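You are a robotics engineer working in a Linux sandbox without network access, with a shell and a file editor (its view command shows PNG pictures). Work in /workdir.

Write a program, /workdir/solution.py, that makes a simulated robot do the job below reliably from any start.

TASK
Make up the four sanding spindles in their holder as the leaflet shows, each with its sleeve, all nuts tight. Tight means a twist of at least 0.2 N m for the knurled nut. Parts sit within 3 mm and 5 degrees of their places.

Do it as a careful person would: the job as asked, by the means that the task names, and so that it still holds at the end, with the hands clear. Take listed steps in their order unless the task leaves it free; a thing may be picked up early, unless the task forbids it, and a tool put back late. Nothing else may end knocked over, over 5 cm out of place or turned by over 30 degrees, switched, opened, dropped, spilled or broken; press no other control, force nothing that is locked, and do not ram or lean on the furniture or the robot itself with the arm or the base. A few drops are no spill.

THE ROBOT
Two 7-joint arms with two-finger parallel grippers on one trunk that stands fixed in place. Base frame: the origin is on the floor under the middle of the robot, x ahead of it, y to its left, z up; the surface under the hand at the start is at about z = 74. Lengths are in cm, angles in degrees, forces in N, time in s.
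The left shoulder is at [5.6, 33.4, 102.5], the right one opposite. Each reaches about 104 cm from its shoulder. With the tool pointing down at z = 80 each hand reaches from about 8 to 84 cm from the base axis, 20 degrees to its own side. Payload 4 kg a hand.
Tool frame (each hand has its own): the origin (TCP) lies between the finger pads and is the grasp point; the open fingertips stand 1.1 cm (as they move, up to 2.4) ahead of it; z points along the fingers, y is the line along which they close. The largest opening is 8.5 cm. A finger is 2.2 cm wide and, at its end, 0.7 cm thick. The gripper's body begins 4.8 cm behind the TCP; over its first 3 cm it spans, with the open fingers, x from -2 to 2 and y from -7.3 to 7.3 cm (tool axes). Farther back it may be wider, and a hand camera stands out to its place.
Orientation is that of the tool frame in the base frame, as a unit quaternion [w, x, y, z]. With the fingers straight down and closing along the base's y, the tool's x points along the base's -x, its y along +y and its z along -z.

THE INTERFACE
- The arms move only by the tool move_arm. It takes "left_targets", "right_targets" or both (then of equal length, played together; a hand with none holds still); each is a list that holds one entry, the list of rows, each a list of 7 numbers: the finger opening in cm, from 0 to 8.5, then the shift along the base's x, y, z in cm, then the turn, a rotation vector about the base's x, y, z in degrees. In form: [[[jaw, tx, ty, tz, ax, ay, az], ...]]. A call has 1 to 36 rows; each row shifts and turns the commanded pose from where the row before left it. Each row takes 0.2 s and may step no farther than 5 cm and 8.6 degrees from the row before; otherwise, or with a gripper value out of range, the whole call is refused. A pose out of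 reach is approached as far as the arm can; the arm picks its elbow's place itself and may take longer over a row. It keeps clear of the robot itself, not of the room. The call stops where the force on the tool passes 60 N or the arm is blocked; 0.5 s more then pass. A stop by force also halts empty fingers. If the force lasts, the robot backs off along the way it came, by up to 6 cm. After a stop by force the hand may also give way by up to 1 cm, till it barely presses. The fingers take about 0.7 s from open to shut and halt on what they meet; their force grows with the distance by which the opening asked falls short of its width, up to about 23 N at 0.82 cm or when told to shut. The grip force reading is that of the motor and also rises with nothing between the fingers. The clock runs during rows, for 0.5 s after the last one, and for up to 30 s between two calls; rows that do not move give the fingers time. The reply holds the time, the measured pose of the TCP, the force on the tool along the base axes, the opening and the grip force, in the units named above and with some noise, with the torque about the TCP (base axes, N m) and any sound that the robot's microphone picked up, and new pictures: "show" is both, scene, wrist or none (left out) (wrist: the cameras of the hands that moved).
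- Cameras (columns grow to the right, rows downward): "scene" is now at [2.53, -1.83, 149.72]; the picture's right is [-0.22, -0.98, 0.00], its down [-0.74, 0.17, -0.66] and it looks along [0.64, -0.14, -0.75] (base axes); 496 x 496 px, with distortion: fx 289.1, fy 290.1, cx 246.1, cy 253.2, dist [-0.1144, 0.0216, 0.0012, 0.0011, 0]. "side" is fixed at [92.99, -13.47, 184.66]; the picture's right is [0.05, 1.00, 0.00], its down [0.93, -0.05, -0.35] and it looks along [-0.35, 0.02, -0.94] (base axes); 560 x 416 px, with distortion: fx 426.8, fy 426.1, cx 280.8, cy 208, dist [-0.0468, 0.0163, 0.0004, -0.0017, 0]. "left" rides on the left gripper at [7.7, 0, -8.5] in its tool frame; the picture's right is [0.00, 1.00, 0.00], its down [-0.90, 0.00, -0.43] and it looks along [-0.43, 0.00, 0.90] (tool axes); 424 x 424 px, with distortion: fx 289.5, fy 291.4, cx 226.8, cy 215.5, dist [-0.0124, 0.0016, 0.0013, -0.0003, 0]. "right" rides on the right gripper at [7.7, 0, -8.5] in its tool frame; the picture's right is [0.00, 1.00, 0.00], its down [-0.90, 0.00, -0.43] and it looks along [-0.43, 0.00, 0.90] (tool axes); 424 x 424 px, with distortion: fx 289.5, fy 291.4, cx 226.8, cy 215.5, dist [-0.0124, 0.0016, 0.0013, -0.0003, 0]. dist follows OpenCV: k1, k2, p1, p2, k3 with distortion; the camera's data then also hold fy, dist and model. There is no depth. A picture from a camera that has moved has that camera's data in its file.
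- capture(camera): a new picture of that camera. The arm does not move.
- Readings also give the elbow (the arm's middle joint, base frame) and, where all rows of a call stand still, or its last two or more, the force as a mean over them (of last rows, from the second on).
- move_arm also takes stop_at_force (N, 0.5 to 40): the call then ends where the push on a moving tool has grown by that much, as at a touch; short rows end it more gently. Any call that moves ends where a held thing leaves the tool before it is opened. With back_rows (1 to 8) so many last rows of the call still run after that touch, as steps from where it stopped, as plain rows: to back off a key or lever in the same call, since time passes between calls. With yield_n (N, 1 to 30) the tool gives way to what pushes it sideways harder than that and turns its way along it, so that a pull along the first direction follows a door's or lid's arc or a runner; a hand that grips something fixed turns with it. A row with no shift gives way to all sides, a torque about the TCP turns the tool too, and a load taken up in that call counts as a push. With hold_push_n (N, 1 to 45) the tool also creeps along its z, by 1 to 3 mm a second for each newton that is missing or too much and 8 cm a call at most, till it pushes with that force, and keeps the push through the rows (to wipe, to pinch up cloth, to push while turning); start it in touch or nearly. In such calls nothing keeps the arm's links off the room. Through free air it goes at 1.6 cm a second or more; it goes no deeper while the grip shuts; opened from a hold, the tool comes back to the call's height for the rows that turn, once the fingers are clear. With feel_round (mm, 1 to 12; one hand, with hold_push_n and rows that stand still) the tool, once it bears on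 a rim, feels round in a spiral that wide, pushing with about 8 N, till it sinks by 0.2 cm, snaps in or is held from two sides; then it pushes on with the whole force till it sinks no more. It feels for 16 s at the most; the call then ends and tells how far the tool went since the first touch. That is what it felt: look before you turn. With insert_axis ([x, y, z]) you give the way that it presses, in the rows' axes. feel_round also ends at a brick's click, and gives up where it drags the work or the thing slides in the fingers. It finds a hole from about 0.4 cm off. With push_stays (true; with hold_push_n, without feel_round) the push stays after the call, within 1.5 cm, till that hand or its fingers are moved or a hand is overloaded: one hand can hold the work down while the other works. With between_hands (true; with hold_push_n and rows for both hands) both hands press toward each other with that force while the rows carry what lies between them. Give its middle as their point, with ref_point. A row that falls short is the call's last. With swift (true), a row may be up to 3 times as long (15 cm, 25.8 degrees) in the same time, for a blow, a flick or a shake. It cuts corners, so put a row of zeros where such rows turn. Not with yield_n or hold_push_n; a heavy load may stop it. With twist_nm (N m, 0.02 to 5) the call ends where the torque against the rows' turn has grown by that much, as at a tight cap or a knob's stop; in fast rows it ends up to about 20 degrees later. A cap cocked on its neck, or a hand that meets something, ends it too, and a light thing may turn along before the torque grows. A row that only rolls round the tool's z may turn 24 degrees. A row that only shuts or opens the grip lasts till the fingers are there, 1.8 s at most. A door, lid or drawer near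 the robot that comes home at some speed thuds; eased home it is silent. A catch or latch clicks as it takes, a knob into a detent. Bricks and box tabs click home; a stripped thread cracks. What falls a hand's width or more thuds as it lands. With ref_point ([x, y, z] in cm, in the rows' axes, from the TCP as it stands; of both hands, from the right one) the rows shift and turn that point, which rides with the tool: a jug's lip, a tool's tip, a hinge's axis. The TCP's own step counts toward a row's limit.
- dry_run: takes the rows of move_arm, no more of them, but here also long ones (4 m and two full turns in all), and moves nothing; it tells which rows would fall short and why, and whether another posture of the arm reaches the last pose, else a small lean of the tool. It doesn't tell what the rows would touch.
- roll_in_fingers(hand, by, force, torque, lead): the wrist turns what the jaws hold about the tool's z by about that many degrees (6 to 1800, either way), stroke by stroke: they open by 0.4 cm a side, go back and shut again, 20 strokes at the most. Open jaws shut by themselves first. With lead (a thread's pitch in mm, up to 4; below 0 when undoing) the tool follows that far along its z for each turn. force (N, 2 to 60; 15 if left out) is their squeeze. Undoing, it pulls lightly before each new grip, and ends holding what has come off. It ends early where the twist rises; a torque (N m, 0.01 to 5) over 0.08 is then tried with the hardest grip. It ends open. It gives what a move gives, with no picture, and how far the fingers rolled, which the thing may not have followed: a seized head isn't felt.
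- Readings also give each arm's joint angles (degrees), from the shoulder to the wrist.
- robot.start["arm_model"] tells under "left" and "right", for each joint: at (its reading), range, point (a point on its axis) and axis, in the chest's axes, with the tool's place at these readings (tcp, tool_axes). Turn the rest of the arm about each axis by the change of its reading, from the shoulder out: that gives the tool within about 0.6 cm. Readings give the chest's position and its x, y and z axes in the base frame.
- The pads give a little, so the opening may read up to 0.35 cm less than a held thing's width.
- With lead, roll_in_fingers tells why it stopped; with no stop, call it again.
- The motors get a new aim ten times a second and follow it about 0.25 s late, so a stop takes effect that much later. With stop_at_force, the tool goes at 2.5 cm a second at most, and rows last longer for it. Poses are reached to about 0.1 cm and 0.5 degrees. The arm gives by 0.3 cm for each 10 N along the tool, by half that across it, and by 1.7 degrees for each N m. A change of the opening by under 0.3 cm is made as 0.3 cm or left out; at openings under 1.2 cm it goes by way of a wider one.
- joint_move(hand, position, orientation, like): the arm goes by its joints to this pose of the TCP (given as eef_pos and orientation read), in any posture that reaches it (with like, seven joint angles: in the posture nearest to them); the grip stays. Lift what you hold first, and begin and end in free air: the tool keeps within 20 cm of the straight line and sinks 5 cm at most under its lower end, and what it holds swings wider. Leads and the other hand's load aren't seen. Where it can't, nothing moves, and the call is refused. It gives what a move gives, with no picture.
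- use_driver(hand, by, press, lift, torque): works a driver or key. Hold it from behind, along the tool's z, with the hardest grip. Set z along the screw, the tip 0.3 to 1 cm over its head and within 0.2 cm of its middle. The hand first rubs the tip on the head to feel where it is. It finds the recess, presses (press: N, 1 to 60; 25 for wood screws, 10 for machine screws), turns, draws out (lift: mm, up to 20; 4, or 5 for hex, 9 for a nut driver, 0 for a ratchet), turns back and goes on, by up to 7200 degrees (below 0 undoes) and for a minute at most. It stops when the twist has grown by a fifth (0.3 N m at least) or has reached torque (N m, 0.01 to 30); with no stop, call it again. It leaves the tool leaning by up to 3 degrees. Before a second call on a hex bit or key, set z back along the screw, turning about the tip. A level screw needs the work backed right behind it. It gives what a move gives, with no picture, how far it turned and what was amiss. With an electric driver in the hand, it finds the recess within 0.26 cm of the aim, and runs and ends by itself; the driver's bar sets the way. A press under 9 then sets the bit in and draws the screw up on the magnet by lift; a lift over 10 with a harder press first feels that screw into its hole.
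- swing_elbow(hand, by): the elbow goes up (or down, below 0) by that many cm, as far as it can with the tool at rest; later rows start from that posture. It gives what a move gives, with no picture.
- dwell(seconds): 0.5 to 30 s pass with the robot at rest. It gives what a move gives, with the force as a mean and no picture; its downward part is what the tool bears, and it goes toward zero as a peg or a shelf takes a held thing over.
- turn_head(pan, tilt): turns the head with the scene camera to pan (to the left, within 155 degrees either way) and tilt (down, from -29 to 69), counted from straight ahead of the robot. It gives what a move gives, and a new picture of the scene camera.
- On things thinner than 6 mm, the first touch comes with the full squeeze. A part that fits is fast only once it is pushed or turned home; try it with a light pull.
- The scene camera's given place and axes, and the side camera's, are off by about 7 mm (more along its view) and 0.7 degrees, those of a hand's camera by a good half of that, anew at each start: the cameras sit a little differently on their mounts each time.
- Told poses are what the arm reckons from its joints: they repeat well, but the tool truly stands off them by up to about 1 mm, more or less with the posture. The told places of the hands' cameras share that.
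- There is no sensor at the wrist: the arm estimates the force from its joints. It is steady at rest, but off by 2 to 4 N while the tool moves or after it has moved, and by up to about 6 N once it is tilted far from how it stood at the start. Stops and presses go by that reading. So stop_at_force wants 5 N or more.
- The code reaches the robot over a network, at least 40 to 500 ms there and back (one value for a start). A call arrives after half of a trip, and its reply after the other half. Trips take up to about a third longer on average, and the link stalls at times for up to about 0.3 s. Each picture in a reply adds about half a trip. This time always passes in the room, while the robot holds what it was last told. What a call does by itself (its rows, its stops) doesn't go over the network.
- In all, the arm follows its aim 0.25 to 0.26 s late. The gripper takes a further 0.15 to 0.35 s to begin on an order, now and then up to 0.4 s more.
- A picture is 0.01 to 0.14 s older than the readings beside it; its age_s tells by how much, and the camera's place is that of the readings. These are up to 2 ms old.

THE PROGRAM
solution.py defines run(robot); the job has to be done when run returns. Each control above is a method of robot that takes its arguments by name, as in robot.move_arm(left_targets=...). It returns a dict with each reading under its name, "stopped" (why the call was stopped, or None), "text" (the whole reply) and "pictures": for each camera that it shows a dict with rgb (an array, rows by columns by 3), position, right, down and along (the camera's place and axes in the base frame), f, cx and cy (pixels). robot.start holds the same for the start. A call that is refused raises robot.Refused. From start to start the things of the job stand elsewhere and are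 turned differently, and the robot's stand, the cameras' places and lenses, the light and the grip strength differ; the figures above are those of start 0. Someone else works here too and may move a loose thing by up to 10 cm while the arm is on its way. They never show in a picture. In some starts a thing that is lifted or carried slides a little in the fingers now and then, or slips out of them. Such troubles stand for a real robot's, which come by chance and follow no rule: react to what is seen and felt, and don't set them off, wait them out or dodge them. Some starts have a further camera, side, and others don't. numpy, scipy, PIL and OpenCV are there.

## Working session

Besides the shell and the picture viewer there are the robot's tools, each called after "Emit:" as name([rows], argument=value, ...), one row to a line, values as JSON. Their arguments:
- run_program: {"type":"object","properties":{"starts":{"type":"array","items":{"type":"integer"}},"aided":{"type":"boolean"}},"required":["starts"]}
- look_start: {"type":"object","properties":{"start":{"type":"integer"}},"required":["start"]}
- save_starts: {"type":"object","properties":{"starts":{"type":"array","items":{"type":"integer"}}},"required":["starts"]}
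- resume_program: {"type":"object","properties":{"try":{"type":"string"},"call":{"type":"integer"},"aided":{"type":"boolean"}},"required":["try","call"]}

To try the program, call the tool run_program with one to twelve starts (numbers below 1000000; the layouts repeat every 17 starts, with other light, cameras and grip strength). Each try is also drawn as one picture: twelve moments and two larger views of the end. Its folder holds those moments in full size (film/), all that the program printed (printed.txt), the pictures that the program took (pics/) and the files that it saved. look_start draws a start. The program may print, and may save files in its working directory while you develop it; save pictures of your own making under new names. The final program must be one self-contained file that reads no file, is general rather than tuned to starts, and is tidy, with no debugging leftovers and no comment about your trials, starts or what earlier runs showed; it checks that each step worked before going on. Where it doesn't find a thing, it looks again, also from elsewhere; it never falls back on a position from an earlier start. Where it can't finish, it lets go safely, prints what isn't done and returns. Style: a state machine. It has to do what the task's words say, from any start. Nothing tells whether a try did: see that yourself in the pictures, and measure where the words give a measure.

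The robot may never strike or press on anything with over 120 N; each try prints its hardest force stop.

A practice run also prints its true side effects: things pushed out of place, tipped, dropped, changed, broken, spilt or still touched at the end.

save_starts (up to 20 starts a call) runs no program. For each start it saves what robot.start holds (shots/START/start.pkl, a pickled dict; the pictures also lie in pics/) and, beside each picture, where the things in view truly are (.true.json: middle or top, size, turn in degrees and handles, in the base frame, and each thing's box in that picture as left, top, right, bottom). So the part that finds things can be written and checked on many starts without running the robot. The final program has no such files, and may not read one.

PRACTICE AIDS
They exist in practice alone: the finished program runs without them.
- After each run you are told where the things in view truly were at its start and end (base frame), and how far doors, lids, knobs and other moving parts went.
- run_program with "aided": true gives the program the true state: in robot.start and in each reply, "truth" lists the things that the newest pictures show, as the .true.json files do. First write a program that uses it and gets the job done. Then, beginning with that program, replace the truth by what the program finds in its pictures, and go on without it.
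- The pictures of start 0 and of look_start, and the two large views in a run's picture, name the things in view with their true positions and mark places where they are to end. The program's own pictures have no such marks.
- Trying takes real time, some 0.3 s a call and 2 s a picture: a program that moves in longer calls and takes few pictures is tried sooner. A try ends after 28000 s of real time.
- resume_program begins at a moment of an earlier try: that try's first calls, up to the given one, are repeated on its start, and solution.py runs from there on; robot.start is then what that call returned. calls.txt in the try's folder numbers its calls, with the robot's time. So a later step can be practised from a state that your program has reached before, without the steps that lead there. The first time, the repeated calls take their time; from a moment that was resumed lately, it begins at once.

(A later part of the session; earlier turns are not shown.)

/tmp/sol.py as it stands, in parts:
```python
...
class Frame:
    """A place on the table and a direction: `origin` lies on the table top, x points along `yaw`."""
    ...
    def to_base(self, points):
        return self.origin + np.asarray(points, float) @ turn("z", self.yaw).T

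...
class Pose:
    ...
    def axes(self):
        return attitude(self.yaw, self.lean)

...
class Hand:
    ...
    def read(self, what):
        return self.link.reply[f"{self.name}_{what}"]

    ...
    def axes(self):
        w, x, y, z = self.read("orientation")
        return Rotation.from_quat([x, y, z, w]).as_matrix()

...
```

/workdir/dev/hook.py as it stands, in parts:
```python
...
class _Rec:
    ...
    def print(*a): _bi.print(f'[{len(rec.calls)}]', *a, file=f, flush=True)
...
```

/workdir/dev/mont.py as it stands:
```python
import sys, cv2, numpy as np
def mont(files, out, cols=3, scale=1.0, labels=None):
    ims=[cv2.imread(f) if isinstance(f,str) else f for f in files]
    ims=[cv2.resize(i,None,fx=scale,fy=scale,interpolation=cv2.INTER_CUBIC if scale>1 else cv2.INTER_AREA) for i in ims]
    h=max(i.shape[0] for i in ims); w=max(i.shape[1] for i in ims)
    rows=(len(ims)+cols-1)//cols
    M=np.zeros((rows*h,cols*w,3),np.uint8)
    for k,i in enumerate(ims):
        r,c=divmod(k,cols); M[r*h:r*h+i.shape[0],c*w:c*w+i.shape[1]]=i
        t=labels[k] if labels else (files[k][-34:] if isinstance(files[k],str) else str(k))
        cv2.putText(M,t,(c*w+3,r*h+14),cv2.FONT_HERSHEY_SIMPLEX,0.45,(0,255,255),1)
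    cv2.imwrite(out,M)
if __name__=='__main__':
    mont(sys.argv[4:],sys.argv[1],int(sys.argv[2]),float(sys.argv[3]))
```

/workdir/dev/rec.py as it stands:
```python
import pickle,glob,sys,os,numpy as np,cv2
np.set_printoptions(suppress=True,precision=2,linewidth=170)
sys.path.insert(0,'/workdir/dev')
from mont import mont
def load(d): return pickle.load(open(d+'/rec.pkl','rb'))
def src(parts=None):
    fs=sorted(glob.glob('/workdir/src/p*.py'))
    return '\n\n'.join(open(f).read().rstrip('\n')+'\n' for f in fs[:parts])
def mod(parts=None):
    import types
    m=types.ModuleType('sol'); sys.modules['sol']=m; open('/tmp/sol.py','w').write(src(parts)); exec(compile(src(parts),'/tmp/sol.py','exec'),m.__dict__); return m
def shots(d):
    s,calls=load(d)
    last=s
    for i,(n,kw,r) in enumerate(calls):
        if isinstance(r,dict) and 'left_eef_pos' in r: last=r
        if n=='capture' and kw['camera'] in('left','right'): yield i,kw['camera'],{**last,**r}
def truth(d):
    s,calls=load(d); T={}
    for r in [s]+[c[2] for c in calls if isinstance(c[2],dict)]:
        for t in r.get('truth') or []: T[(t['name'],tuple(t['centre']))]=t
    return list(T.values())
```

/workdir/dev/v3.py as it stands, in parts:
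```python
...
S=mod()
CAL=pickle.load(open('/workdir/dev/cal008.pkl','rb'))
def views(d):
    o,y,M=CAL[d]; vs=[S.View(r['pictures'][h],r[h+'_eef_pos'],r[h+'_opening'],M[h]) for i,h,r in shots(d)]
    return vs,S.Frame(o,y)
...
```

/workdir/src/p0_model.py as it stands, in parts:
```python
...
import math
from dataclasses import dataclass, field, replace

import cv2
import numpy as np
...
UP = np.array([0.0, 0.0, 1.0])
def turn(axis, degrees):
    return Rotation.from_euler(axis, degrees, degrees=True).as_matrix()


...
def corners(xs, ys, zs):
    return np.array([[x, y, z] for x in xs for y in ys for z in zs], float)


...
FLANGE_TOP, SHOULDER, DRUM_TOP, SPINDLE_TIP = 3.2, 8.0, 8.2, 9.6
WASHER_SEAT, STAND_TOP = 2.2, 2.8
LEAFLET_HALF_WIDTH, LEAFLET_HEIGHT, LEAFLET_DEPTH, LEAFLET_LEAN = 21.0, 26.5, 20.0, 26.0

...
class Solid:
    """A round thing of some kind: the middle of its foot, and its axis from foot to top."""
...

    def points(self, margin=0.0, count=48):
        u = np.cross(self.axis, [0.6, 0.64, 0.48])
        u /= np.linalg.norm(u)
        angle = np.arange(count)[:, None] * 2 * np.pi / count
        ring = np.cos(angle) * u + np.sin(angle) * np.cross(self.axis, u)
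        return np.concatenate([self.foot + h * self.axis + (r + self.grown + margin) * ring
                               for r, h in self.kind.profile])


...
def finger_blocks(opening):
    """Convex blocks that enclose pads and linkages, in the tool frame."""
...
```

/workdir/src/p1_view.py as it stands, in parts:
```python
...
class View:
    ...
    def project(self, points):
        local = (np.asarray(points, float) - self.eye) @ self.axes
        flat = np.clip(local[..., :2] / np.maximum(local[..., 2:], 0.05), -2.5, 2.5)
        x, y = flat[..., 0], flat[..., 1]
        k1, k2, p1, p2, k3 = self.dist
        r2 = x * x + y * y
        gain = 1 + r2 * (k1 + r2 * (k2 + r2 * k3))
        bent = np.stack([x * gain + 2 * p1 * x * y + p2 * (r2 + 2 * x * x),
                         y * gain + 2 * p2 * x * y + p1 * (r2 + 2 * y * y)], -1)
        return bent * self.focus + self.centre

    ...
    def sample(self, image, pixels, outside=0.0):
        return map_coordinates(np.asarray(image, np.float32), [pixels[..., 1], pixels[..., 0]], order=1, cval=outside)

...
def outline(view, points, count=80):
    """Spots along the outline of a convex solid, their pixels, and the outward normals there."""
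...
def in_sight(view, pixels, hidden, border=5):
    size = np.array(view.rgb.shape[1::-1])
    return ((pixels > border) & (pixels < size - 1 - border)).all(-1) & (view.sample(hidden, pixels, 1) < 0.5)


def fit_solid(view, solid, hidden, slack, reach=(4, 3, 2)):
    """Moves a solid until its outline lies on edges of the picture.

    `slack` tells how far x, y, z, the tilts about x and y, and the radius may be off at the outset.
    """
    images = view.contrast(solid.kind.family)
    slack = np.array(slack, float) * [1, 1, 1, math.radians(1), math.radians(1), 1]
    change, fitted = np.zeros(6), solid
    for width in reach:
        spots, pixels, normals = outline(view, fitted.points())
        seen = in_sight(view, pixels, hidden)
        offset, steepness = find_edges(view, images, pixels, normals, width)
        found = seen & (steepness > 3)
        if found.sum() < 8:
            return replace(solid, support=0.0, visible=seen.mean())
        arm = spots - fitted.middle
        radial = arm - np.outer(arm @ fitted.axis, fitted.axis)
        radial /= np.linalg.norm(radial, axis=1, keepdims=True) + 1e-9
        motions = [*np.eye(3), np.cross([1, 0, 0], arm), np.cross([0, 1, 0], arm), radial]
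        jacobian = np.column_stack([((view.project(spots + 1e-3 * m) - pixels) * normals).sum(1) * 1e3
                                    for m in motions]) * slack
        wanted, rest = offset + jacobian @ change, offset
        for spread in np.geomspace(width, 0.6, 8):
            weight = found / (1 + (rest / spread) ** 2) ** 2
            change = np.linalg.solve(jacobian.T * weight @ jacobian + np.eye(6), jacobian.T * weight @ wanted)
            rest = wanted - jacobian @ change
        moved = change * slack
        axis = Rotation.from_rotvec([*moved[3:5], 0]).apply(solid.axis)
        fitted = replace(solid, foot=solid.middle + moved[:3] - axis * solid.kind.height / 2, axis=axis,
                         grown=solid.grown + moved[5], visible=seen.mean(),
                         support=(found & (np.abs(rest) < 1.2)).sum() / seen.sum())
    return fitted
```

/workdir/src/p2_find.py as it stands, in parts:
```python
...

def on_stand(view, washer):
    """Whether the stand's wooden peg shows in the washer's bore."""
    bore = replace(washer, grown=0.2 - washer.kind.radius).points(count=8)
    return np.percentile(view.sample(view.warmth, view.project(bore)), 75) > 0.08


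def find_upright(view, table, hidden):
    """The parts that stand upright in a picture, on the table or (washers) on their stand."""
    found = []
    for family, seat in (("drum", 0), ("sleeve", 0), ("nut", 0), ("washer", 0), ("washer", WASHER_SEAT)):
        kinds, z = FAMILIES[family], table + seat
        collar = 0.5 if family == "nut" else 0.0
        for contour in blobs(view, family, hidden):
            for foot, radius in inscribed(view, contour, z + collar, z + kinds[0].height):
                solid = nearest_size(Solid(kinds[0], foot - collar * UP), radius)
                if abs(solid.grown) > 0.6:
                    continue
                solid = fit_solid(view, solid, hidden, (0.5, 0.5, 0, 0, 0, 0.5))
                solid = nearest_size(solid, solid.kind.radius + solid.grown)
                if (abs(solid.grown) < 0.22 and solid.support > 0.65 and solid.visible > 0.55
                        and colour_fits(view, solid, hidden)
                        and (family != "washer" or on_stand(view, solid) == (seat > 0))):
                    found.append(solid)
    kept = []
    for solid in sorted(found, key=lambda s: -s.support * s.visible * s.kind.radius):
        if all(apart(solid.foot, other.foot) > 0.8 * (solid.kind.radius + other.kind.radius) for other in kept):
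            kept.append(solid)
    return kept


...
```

View /workdir/dev/m.png

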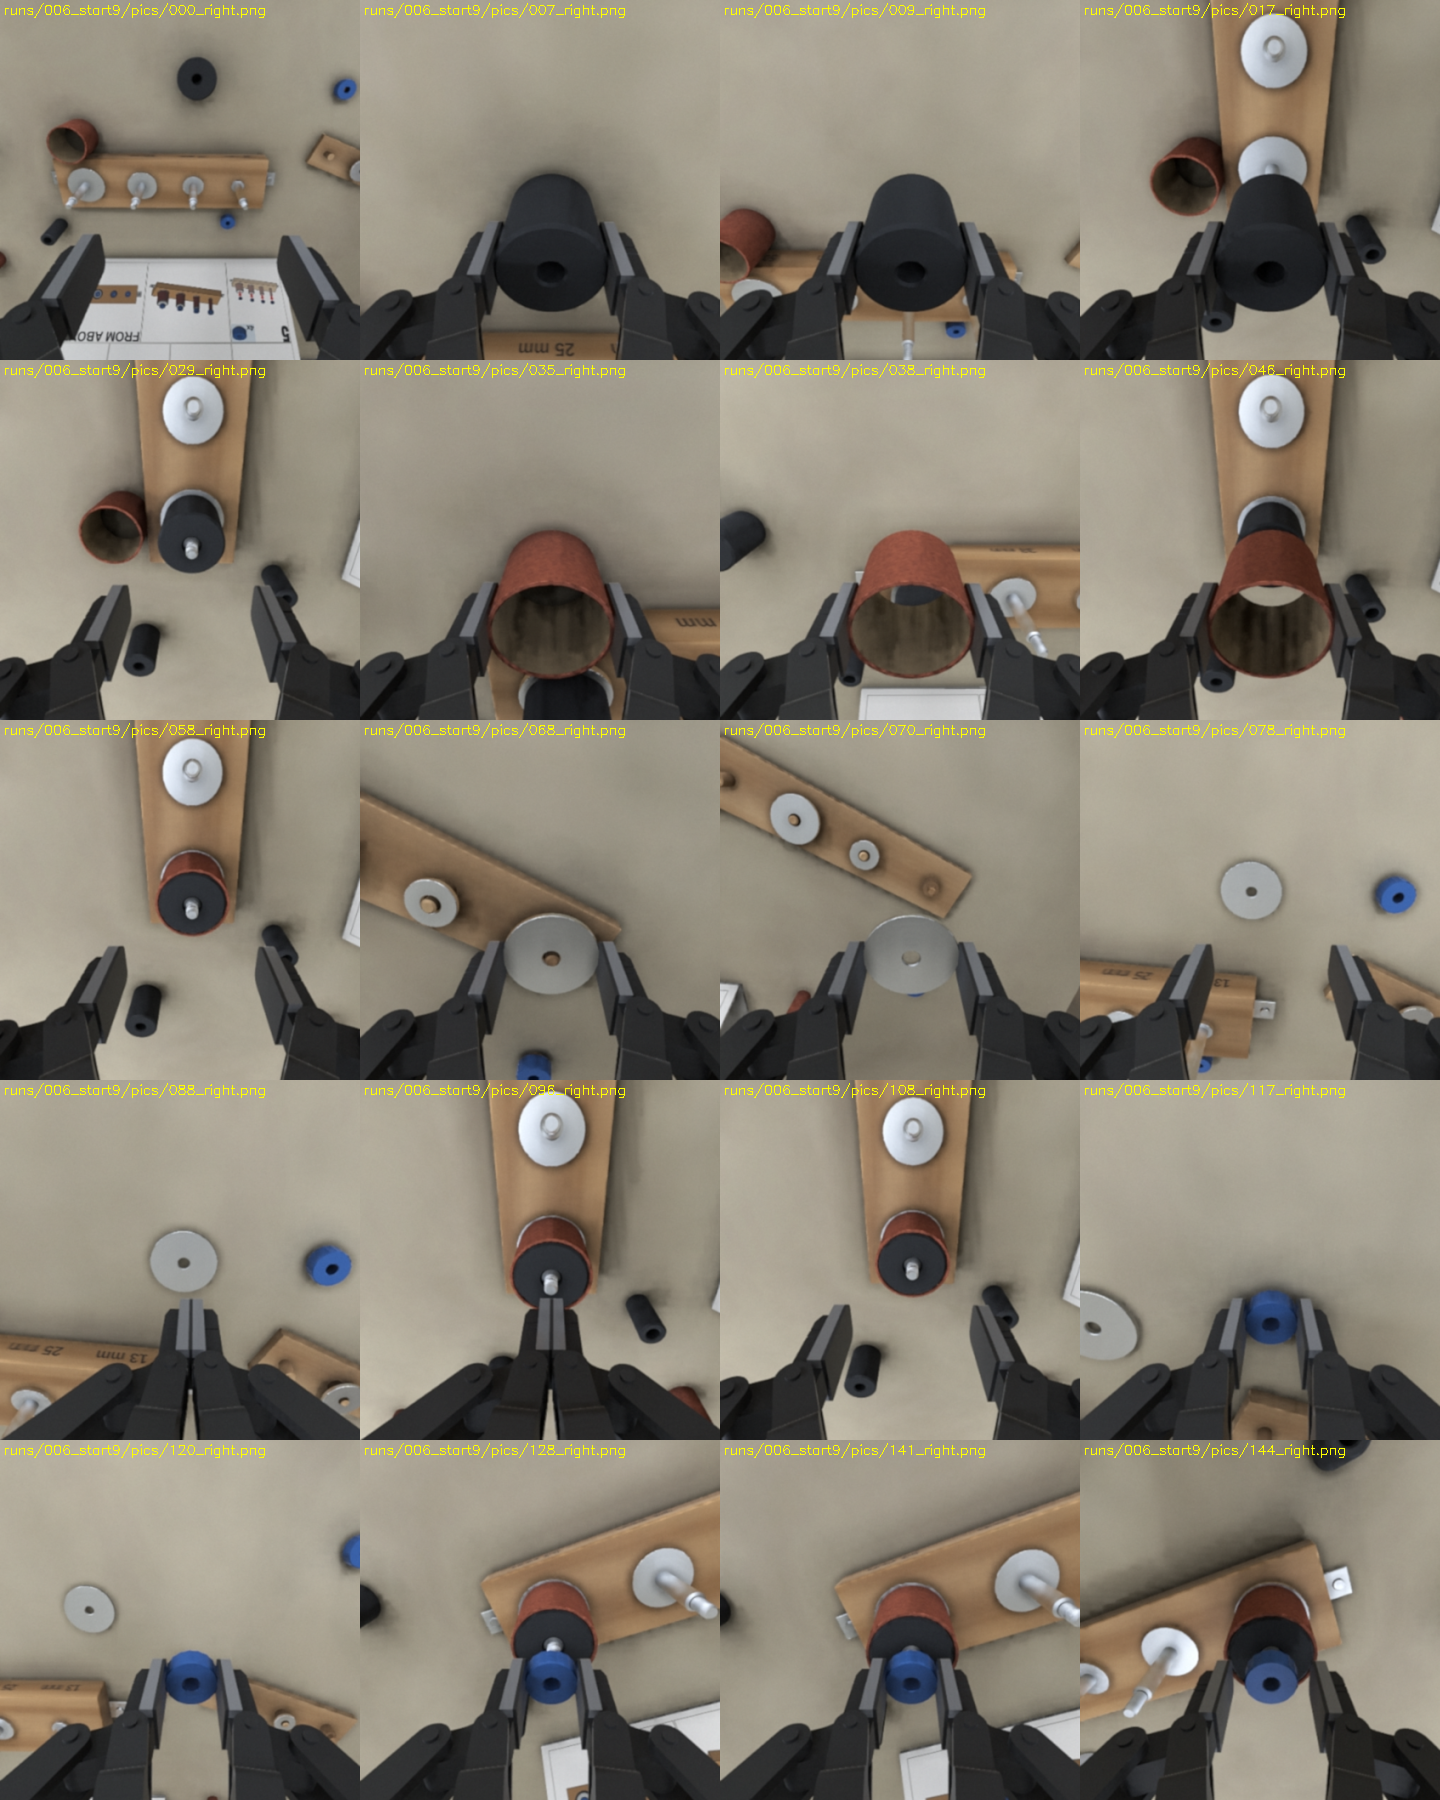

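```bash
cd /workdir && cat > dev/v5.py <<'E'
from v3 import *
import json
ims=[]
for d in ['runs/008_start9','runs/008_start13']:
    vs,H=views(d); T=truth(d); st=[t for t in T if 'stand' in t['name']][0]
    F=S.Frame(np.array([*st['centre'][:2],74.]),st['yaw'])
    sc=[]
    for v in vs:
        px=v.project(F.to_base([[0,0,2]]))[0]
        sc.append(np.linalg.norm(v.eye-F.origin) if (px>70).all() and (px<354).all() else 1e9)
    for k in np.argsort(sc)[:2]:
        v=vs[k]; c=np.int32(v.project(F.to_base([[0,0,2]]))[0]); x0,y0=np.clip(c-110,0,204)
        im=cv2.resize(v.rgb[y0:y0+220,x0:x0+220,::-1].astype(np.uint8),None,fx=3,fy=3,interpolation=cv2.INTER_CUBIC)
        for z,col in((0,(255,0,0)),(1.2,(0,255,0)),(2,(0,0,255))):
            for p in v.project(F.to_base(S.corners((-11.5,11.5),(-2.5,2.5),(z,)))): cv2.circle(im,tuple(np.int32((p-[x0,y0]+.5)*3)),2,col,-1)
        ims.append(im)
mont(ims,'dev/m.png',2,1)
for s in range(17):
    T={}
    for f in glob.glob(f'shots/{s}/pics/*.true.json'):
        j=json.load(open(f))
        for t in (j if isinstance(j,list) else j.get('things',[])): T[(t['name'],tuple(t['centre']))]=t
    print(s,len(T),[(t['name'][:8],t['centre'][:2],t['yaw']) for t in T.values() if 'stand' in t['name'] or 'leaf' in t['name']])
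E
python3 dev/v5.py; python3 -c "
import pickle
for k,v in pickle.load(open('/workdir/dev/cal008.pkl','rb')).items(): print(k,v[0].round(1),round(v[1],1))"
```

```text
/workdir/runs/008_start1 [67.8 -7.  73.8] -90.1
/workdir/runs/008_start10 [ 62.8 -11.9  74.2] -90.0
/workdir/runs/008_start12 [ 62.8 -16.9  73.9] -90.0
/workdir/runs/008_start13 [52.8 -2.  74.1] -89.9
/workdir/runs/008_start15 [57.8  3.  74. ] -90.0
/workdir/runs/008_start16 [ 62.7 -12.   74. ] -90.2
/workdir/runs/008_start3 [ 52.8 -12.1  74. ] -90.2
/workdir/runs/008_start5 [ 62.8 -12.   74.1] -90.0
/workdir/runs/008_start6 [62.8 -7.  73.9] -89.9
/workdir/runs/008_start7 [ 62.8 -12.   74. ] -90.0
/workdir/runs/008_start8 [ 62.8 -12.   74. ] -90.1
/workdir/runs/008_start9 [ 57.8 -16.9  74.1] -89.9Traceback (most recent call last):
  File "/workdir/dev/v5.py", line 5, in <module>
    vs,H=views(d); T=truth(d); st=[t for t in T if 'stand' in t['name']][0]
         ~~~~~^^^
  File "/workdir/dev/v3.py", line 6, in views
    o,y,M=CAL[d]; vs=[S.View(r['pictures'][h],r[h+'_eef_pos'],r[h+'_opening'],M[h]) for i,h,r in shots(d)]
          ~~~^^^
KeyError: 'runs/008_start9'
```

View /workdir/dev/m.png

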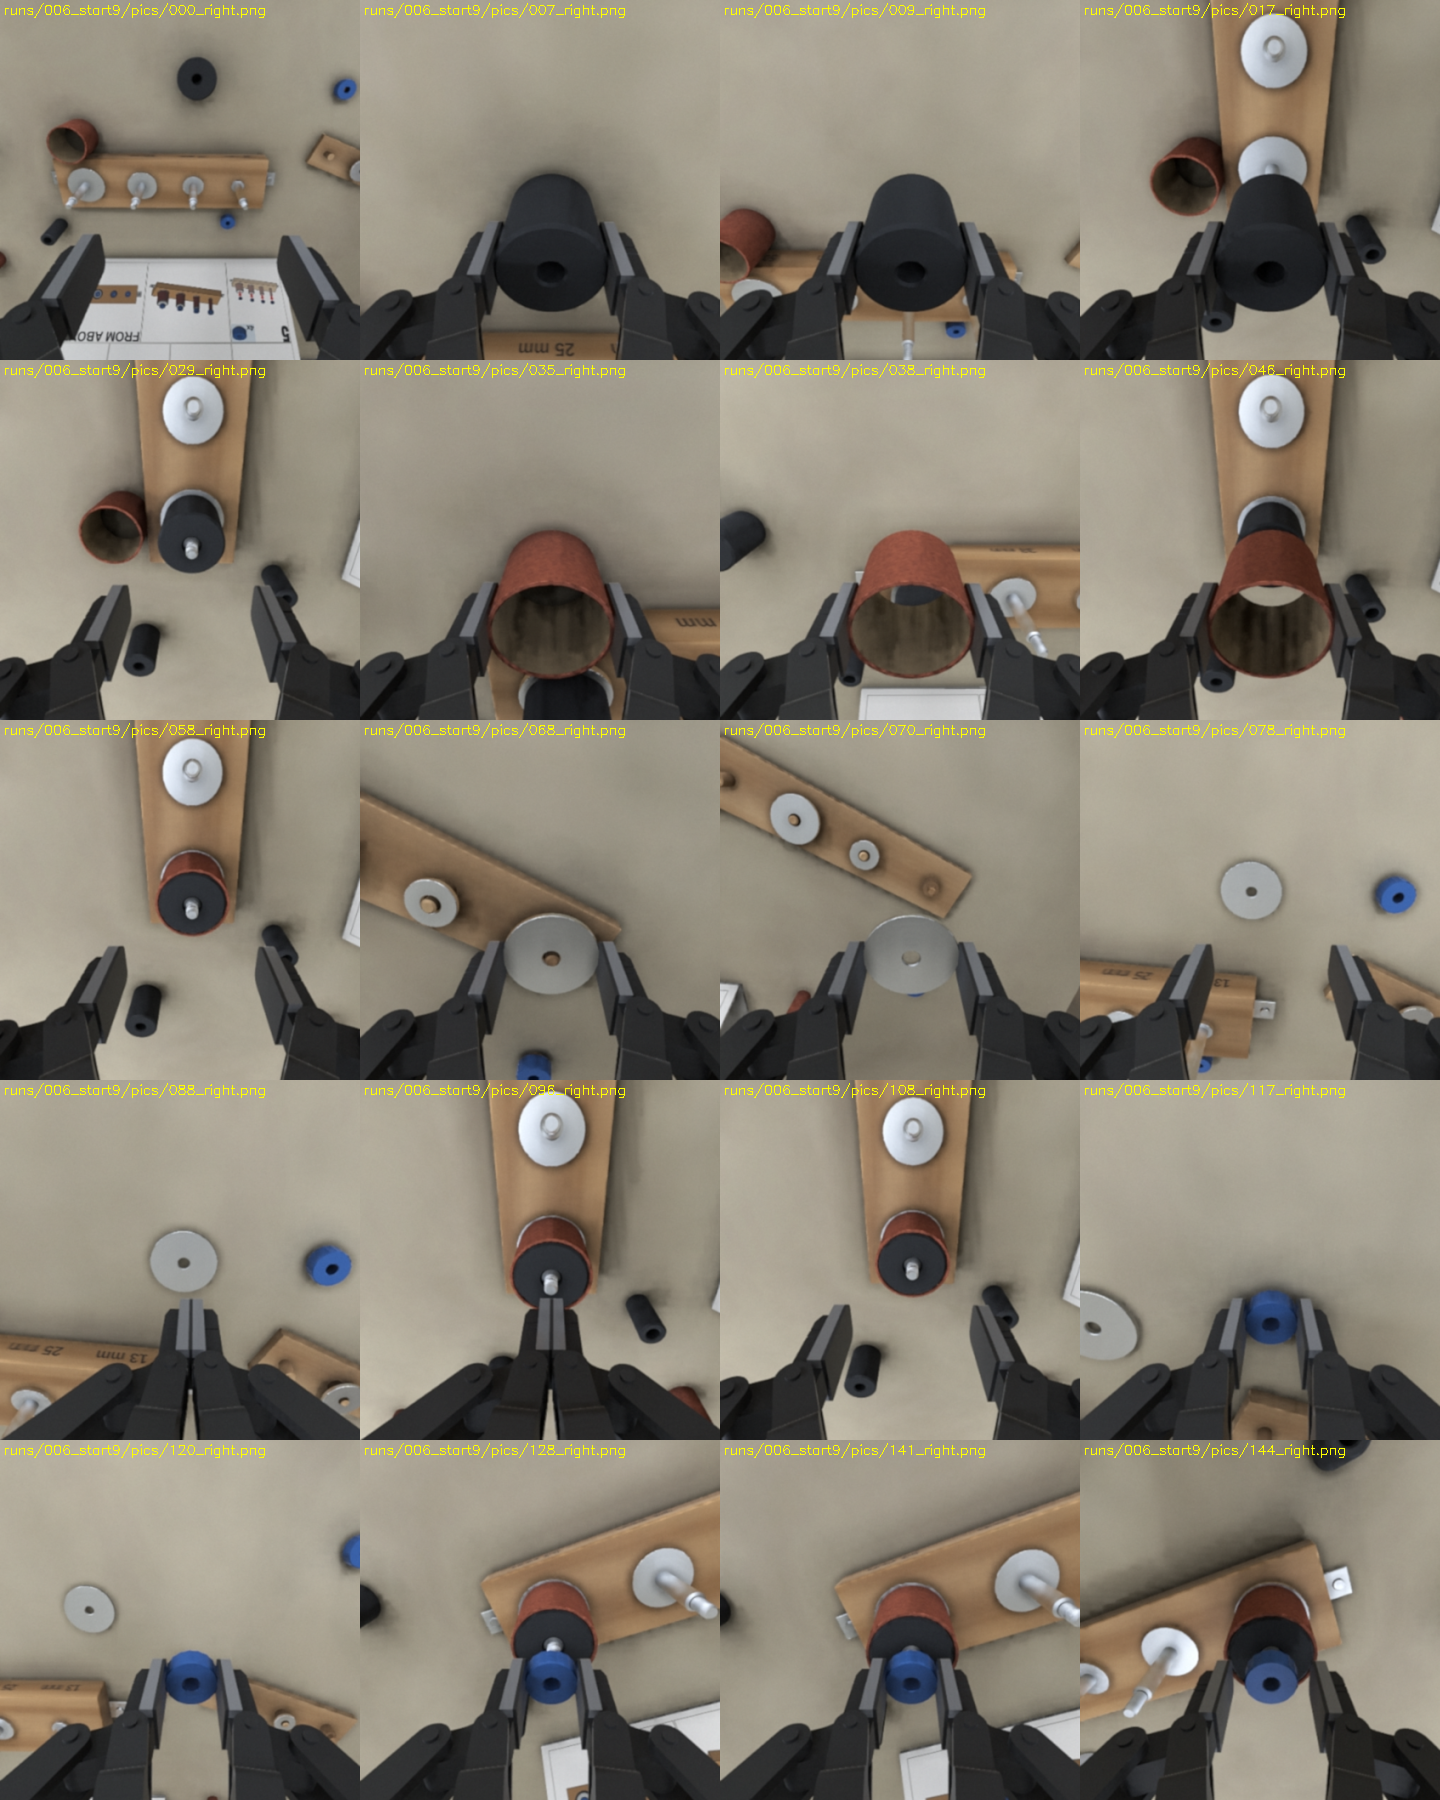

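```bash
cd /workdir && sed -i "s#\['runs/008_start9','runs/008_start13'\]#['/workdir/runs/008_start9','/workdir/runs/008_start13']#; s#mont(ims,'dev/m.png',2,1)#mont(ims,'dev/m.png',2,.7)#" dev/v5.py && python3 dev/v5.py
```

```text
0 15 [('washer s', [64.0, 22.4], -92.0)]
1 14 []
2 15 [('washer s', [52.1, 19.0], -98.0)]
3 15 [('washer s', [53.8, 11.6], -92.0)]
4 16 [('washer s', [60.4, 13.7], -113.0), ('leaflet', [87.3, -24.5], -98.0)]
5 15 [('washer s', [63.1, 13.4], -81.0)]
6 15 [('washer s', [60.8, 14.9], -63.0)]
7 15 [('washer s', [65.9, 7.9], -93.0)]
8 14 []
9 16 [('washer s', [56.6, 5.8], -112.0), ('leaflet', [84.7, -27.5], -90.0)]
10 15 [('washer s', [66.9, 11.9], -95.0)]
11 15 [('washer s', [62.9, 11.0], -114.0)]
12 15 [('washer s', [66.0, 8.2], -89.0)]
13 15 [('washer s', [45.8, 15.2], -97.0)]
14 15 [('washer s', [64.8, 12.5], -97.0)]
15 15 [('washer s', [72.1, 26.2], -120.0)]
16 15 [('washer s', [71.5, 11.4], -81.0)]
```

View /workdir/dev/m.png

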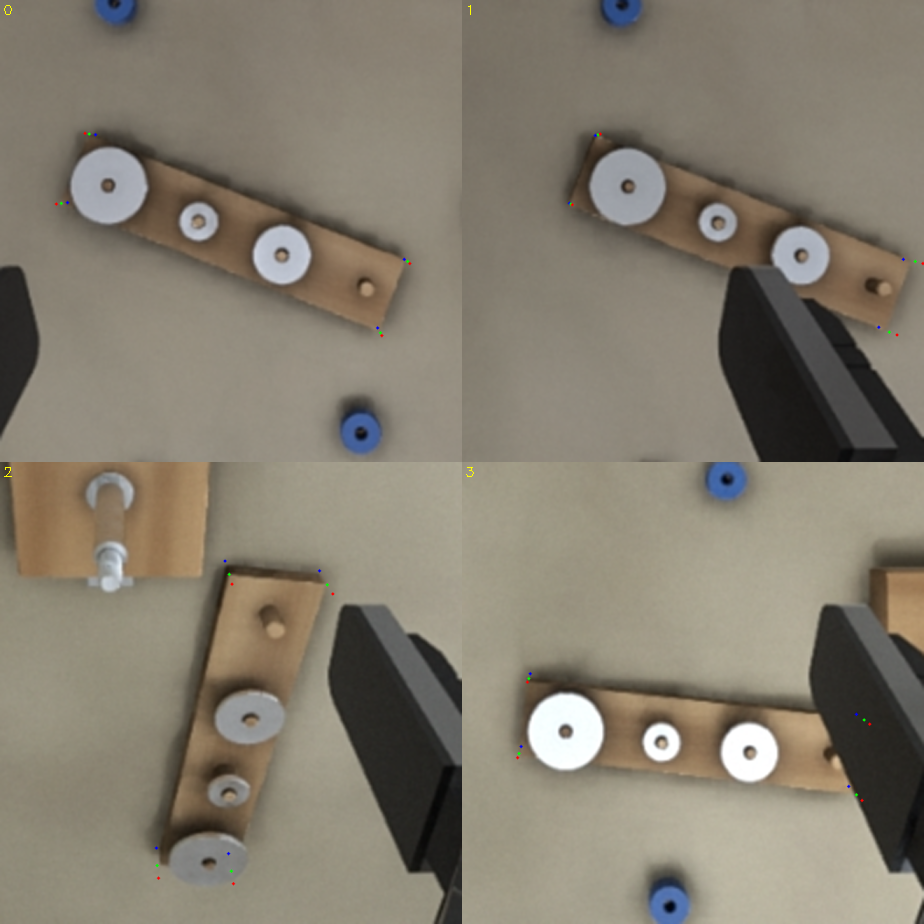

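```bash
cd /workdir && grep -n "feel_round" dev/e*.py | cut -c1-260; grep -h -i -B3 -A2 "feel\|felt" runs/00[2-5]*/log.txt runs/00[2-5]*/printed.txt 2>/dev/null | cut -c1-330 | head -50; tail -5 runs/006_start9/printed.txt | cut -c1-400; python3 - <<'E'
import sys; sys.path.insert(0,'dev')
from rec import *
s,c=load('runs/008_start9')
r=[x for x in c if x[0]=='move_arm'][3][2]
print(r.keys()); print(r['text'])
E
```

```text
dev/e4.py:27:    a.rows([[0,0,0,0,0,0,0]]*2,hold_push_n=10,feel_round=3); a.rep('feel')
dev/e4.py:39:    a.rows([[a.jaw,0,0,0,0,0,0]]*2,hold_push_n=8,feel_round=3); a.rep('feel'); log(a.last['text'][-400:])
bottom 81.87 [57.81, -40.72, 86.27] tilt [ 0.2 -0.4] F [-0.6, -1.4, 7.4] o 4.75 g 33.2 
bottom 81.22 [57.79, -40.72, 85.62] tilt [-0.  -0.2] F [0.1, -1.7, -0.8] o 4.75 g 33.2 
bottom 81.22 [57.78, -40.72, 85.62] tilt [ 0.2 -0.3] F [2.2, -1.9, -2.7] o 4.75 g 33.0 
feel [57.84, -40.81, 81.52] tilt [-0.8  1. ] F [-2.1, -0.4, 6.8] o 4.92 g 33.8  the right tool went since the first touch: [0.04, -0.04, -0.07]

right_grip_force: 33.8
--
bottom 81.36 [57.79, -40.67, 85.67] tilt [ 0.1 -0.2] F [0.3, -0.9, 0.1] o 5.33 g 0.1 
bottom 81.25 [57.79, -40.69, 85.56] tilt [ 0.1 -0.2] F [0.5, -1.2, 0.4] o 5.33 g 0.0 
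    truth [([50.8, -41.7, 76.5], 0, 9.0)]
feel [57.64, -40.49, 79.1] tilt [ 0.6 -0.5] F [-0.3, -1.2, 8.9] o 5.4 g 2.2  the right tool went since the first touch: [-0.24, 0.19, -0.07]
 5.4
right_grip_force: 2.2
dict_keys(['stopped', 'text', 't', 'left_eef_pos', 'left_orientation', 'left_ft_force', 'left_moment', 'left_opening', 'left_grip_force', 'left_joint angles', 'left_elbow', 'right_eef_pos', 'right_orientation', 'right_ft_force', 'right_moment', 'right_opening', 'right_grip_force', 'right_joint angles', 'right_elbow', "left joints allow a turn about the tool's z of", 'chest position', 'chest axes', 'head pan, tilt', 'truth', 'pictures'])
t: 18.0
left_eef_pos: [27.91, 29.13, 110.22]
left_orientation: [0.003, 1.0, 0.0, 0.001]
left_ft_force: [1.1, -0.9, 0.0]
left_moment: [0.05, 0.09, -0.04]
left_opening: 8.52
left_grip_force: 0.0
left_joint angles: [21.3, -13.1, 8.9, 107.2, 1.7, 85.5, -12.9]
left_elbow: [-2.61, 36.88, 143.5]
right_eef_pos: [58.11, -59.96, 106.01]
right_orientation: [0.001, 0.97, 0.001, 0.241]
right_ft_force: [1.0, 0.3, -1.5]
right_moment: [0.07, 0.08, -0.25]
right_opening: 8.52
right_grip_force: 0.2
right_joint angles: [-53.3, 24.7, -26.9, 82.0, -3.8, 51.4, 32.8]
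right_elbow: [15.89, -47.19, 140.78]
left joints allow a turn about the tool's z of: [270.0, -170.0]
chest position: [-0.01, -0.01, 102.49]
chest axes: [[1.0, 0.0, 0.0], [0.0, 1.0, 0.0], [0.0, 0.0, 1.0]]
head pan, tilt: [-25.0, 55.1]
```

```bash
cd /workdir && cat dev/v4.py | head -30 && python3 - <<'E'
import re
p='src/p0_model.py'; s=open(p).read()
s=s.replace('''from dataclasses import dataclass, field, replace
''','''from dataclasses import dataclass, field, replace
from enum import Enum, auto
''')
s=s.replace('''WASHER_SEAT, STAND_TOP = 2.2, 2.8
''','''SEATS = {"drum": FLANGE_TOP, "sleeve": FLANGE_TOP, "washer": DRUM_TOP, "nut": DRUM_TOP + 0.3}
STAND_BOARD, STAND_SEAT = 1.0, 2.2
''')
s=s.replace('''    def points(self, margin''','''    def moved(self, origin, axes):
        return replace(self, foot=origin + axes @ self.foot, axis=axes @ self.axis)

    def gap(self, points):
        """How far the points are from the room that it takes up, down to the table."""
        arm = points - self.middle
        radius, half = self.kind.radius, self.kind.height / 2
        if self.tilt < 45:
            return np.maximum(np.hypot(arm[:, 0], arm[:, 1]) - radius, arm[:, 2] - half)
        return np.max([np.abs(arm @ self.axis) - half, np.abs(arm @ np.cross(UP, self.axis)) - radius,
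                       arm[:, 2] - radius], axis=0)

    def points(self, margin''')
s+='''

def hand_points(opening):
    """Points all over the fingers, the body, the camera and the wrist, in the tool frame."""
    blocks = finger_blocks(opening) + [corners((2, 10), (-2.3, 2.3), (-12, -7.3)),
                                       corners((-4.5, 4.5), (-4.5, 4.5), (-20, -7.8))]
    shares = np.linspace(0, 1, 5)[:, None, None, None]
    points = np.concatenate([(b[:, None] * shares + b[None] * (1 - shares)).reshape(-1, 3) for b in blocks])
    return np.unique(points.round(1), axis=0)
'''
open(p,'w').write(s)
p='src/p1_view.py'; s=open(p).read()
s=s.replace("r2 = x * x + y * y\n","r2 = np.minimum(x * x + y * y, 1.5)\n")
s=s.replace("def fit_solid(view, solid, hidden, slack, reach=(4, 3, 2)):","def fit_solid(view, solid, hidden, slack, reach=(4, 3, 2), yaw=0.0):")
s=s.replace("may be off at the outset.\n","may be off at the outset;\n    x points along `yaw`.\n")
s=s.replace("    change, fitted = np.zeros(6), solid\n","    axes = turn(\"z\", yaw)\n    change, fitted = np.zeros(6), solid\n")
s=s.replace("motions = [*np.eye(3), np.cross([1, 0, 0], arm), np.cross([0, 1, 0], arm), radial]","motions = [*axes.T, np.cross(axes[:, 0], arm), np.cross(axes[:, 1], arm), radial]")
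s=s.replace("Rotation.from_rotvec([*moved[3:5], 0])","Rotation.from_rotvec(axes[:, :2] @ moved[3:5])")
s=s.replace("solid.middle + moved[:3] - axis","solid.middle + axes @ moved[:3] - axis")
open(p,'w').write(s)
p='src/p2_find.py'; s=open(p).read()
s=s.replace("WASHER_SEAT","STAND_SEAT")
old=s[s.index("def on_stand"):s.index("def find_upright")]
s=s.replace(old,'''def on_stand(view, washer):
    """Whether the stand's wood shows around the washer; less will do if a peg shows in its bore."""
    bore = view.project(replace(washer, grown=0.2 - washer.kind.radius).points(count=8))
    has_peg = np.percentile(view.sample(view.warmth, bore), 75) > 0.08
    return view.sample(view.wood, view.project(washer.points(0.4))).mean() > (0.12 if has_peg else 0.4)


''')
open(p,'w').write(s)
E
python3 dev/v3.py | grep -v leaflet | cut -c1-150
```

```text
from rec import *
import time
S=mod()
def prep(d,slack=2):
    M={'left':np.zeros(6),'right':np.zeros(6)}
    vs=[]
    for i,h,r in shots(d):
        v=S.View(r['pictures'][h],r[h+'_eef_pos'],r[h+'_opening'],M[h]); v.h=h; vs.append(v)
    H=S.find_holder(vs[:5],74)
    for it in range(2):
        sg=[(v,s) for v in vs if (s:=S.sight_flanges(v,H,v.fingers))]
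        H=S.calibrate(sg,H,slack)
        for v in vs: v.place()
    return vs,H,sg,M
if __name__=='__main__':
  R=[];out={}
  for d in sorted(glob.glob('/workdir/runs/008*')):
    t0=time.time(); vs,H,sg,M=prep(d); F=S.flanges(H); sh=[]
    for v,s in sg:
        e={}
        for k,px in s.items():
            ray=v.axes@np.r_[cv2.undistortPoints(px.reshape(1,1,2),np.array([[v.focus[0],0,v.centre[0]],[0,v.focus[1],v.centre[1]],[0,0,1]]),v.dist).ravel(),1]
            P=v.eye+ray*(F[k].middle[2]-v.eye[2])/ray[2]; e[k]=H.from_base(P)[:2]-[S.SPINDLE_AT[k],0]
        m=np.mean(list(e.values()),0)
        if v.eye[2]<108:
            sh.append(f'{v.h[0]}{len(e)}:{m[0]*10:+.1f},{m[1]*10:+.1f}')
            if len(e)==4: R.append([e[k]-m for k in range(4)])
    print(d[-7:],H.origin,round(H.yaw,2),M['right'],' '.join(sh),f'{time.time()-t0:.0f}s'); out[d]=(H.origin,H.yaw,M)
  print((np.mean(R,0)*10).ravel(),(np.std(R,0)*10).ravel())
  pickle.dump(out,open('/workdir/dev/cal008.pkl','wb'))
   FALSE 2 large washer [71.64 23.82 73.82] 0.09 1.00 1.00 large washer 1.3
   FALSE 2 large washer [68.07 21.4  74.2 ] 0.07 0.97 1.00 large washer 1.1
   FALSE 4 large washer [66.12 18.38 73.95] 0.11 0.99 0.86 large washer 1.7
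   FALSE 1 large washer [45.82 23.81 74.06] 0.20 1.00 1.00 large washer 0.9
   FALSE 11 large washer [46.11 27.28 74.06] 0.21 0.85 1.00 large washer 3.6
   never small sanding sleeve [30.2, -22.8, 76.5]
   never large washer [46.7, 23.7, 76.3]
   FALSE 0 small drum [ 85.22 -74.91  74.02] -0.20 0.66 1.00 large sanding sleeve 20.6
   FALSE 2 large washer [77.19 35.3  74.02] 0.07 0.96 0.56 large washer 2.0
   never knurled nut [34.0, -3.7, 74.7]
   never thin sanding sleeve [28.6, 18.7, 76.5]
   never medium sanding sleeve [30.3, -26.8, 76.5]
   FALSE 4 large washer [66.69 17.96 73.96] 0.09 0.97 1.00 large washer 1.6
   FALSE 0 small washer [ 71.48 -87.35  73.99] -0.17 0.65 0.79 large rubber drum 15.6
   FALSE 4 large washer [76.24 17.21 73.99] 0.15 0.84 1.00 large washer 1.8
571 23
large drum     n 31 err [0.09 0.2  0.27] close [0.09 0.27] grown far -0.021 close -0.015±0.009 radial fit [ 0.09 -0.04] sup [1. 1.]
large sleeve   n 56 err [0.07 0.17 0.18] close [0.07 0.18] grown far +0.060 close +0.039±0.012 radial fit [-0.04  0.04] sup [0.94 1.  ]
large washer   n 19 err [0.09 0.22 0.23] close [0.07 0.07] grown far -0.008 close +0.024±0.000 radial fit [ 0.2  -0.03] sup [0.97 1.  ]
medium drum    n 32 err [0.06 0.21 0.27] close [0.07 0.27] grown far -0.019 close -0.020±0.015 radial fit [ 0.02 -0.01] sup [0.95 1.  ]
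medium sleeve  n 39 err [0.06 0.22 0.24] close [0.05 0.24] grown far +0.051 close +0.025±0.032 radial fit [-0.03  0.03] sup [0.99 1.  ]
medium washer  n 42 err [0.08 0.2  0.25] close [0.17 0.25] grown far -0.007 close -0.071±0.028 radial fit [0.08 0.01] sup [0.81 1.  ]
nut            n 218 err [0.09 0.21 0.35] close [0.1  0.35] grown far -0.081 close -0.076±0.036 radial fit [-0.02  0.02] sup [0.85 1.  ]
small drum     n 39 err [0.08 0.19 0.31] close [0.04 0.19] grown far -0.021 close -0.016±0.008 radial fit [ 0.06 -0.01] sup [1. 1.]
small sleeve   n 18 err [0.1  0.27 0.29] close [0.04 0.05] grown far +0.015 close +0.023±0.001 radial fit [ 0.01 -0.06] sup [1. 1.]
small washer   n 33 err [0.09 0.22 0.25] close [0.03 0.03] grown far -0.012 close +0.011±0.000 radial fit [ 0.26 -0.04] sup [0.99 1.  ]
thin sleeve    n 44 err [0.05 0.14 0.22] close [0.04 0.07] grown far +0.011 close +0.022±0.007 radial fit [-0.01  0.01] sup [0.96 1.  ]
```

```bash
cd /workdir && python3 - <<'E'
p='src/p2_find.py'; s=open(p).read()
s=s.replace("    return view.sample(view.wood, view.project(washer.points(0.4))).mean() > (0.12 if has_peg else 0.4)\n",
"    return view.sample(view.wood, view.project(washer.points(1.2))).mean() > (0.05 if has_peg else 0.3)\n")
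open(p,'w').write(s)
E
python3 dev/v3.py | grep -v leaflet | grep -v grown | cut -c1-150
```

```text
   FALSE 1 large washer [45.82 23.81 74.06] 0.20 1.00 1.00 large washer 0.9
   never small sanding sleeve [30.2, -22.8, 76.5]
   never large washer [46.7, 23.7, 76.3]
   FALSE 0 small drum [ 85.22 -74.91  74.02] -0.20 0.66 1.00 large sanding sleeve 20.6
   never knurled nut [34.0, -3.7, 74.7]
   never thin sanding sleeve [28.6, 18.7, 76.5]
   never medium sanding sleeve [30.3, -26.8, 76.5]
   FALSE 0 small washer [ 71.48 -87.35  73.99] -0.17 0.65 0.79 large rubber drum 15.6
578 17
```

```bash
cd /workdir && cat > dev/v6.py <<'E'
from v3 import *
from dataclasses import replace
for d in sorted(CAL):
    vs,H=views(d); T=[t for t in truth(d) if t['name'].endswith('washer')]; o=[]
    for k,v in enumerate(vs):
        for t in T:
            kind=[q for q in S.WASHERS if q.size in t['name']][0]
            s=S.Solid(kind,np.array([*t['centre'][:2],H.origin[2]+2.2]))
            if S.in_sight(v,S.outline(v,s.points())[1],v.fingers).mean()<.7: continue
            s=S.fit_solid(v,s,v.fingers,(.5,.5,0,0,0,.3))
            b=np.percentile(v.sample(v.warmth,v.project(replace(s,grown=.2-kind.radius).points(count=8))),75)
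            w=v.sample(v.wood,v.project(s.points(1.2))).mean()
            if b<.14 or w<.12: o.append(f'{k}{kind.size[0]}:{b:.2f}/{w:.2f}')
    print(d[-7:],*o)
E
python3 dev/v6.py
```

```text
_start1 1s:0.09/0.80 2s:0.10/0.81
start10 1s:0.12/0.83 4s:0.11/0.83 4m:0.13/0.54
start12 1s:0.12/0.82 2s:0.12/0.83 4s:0.07/0.81 4m:0.08/0.54 4l:0.14/0.20
start13 1s:0.02/0.75 1m:0.05/0.58 1l:0.06/0.25 2m:0.09/0.64 11l:0.14/0.06
start15 1s:0.10/0.78 2m:0.13/0.54
start16 2s:0.11/0.76 2m:0.13/0.57 4s:0.12/0.76 4m:0.13/0.62
_start3 1s:0.07/0.82 1m:0.12/0.39 1l:0.13/0.25 2s:0.10/0.80 2m:0.12/0.57
_start5 1s:0.13/0.81 2s:0.10/0.81 4s:0.14/0.82
_start6 1s:0.13/0.79 2s:0.11/0.82 4s:0.10/0.79
_start7 1s:0.11/0.82 1m:0.12/0.54 2s:0.09/0.82 4s:0.11/0.84 4m:0.11/0.55 6s:-0.13/0.48
_start8 1s:0.12/0.72 2s:0.10/0.77 2m:0.14/0.58 4s:0.11/0.80 4m:0.12/0.56
_start9 1s:0.10/0.76 1l:0.13/0.24 2s:0.11/0.82 2m:0.10/0.55 4s:0.08/0.78 4l:0.14/0.19 6s:0.09/0.49
```

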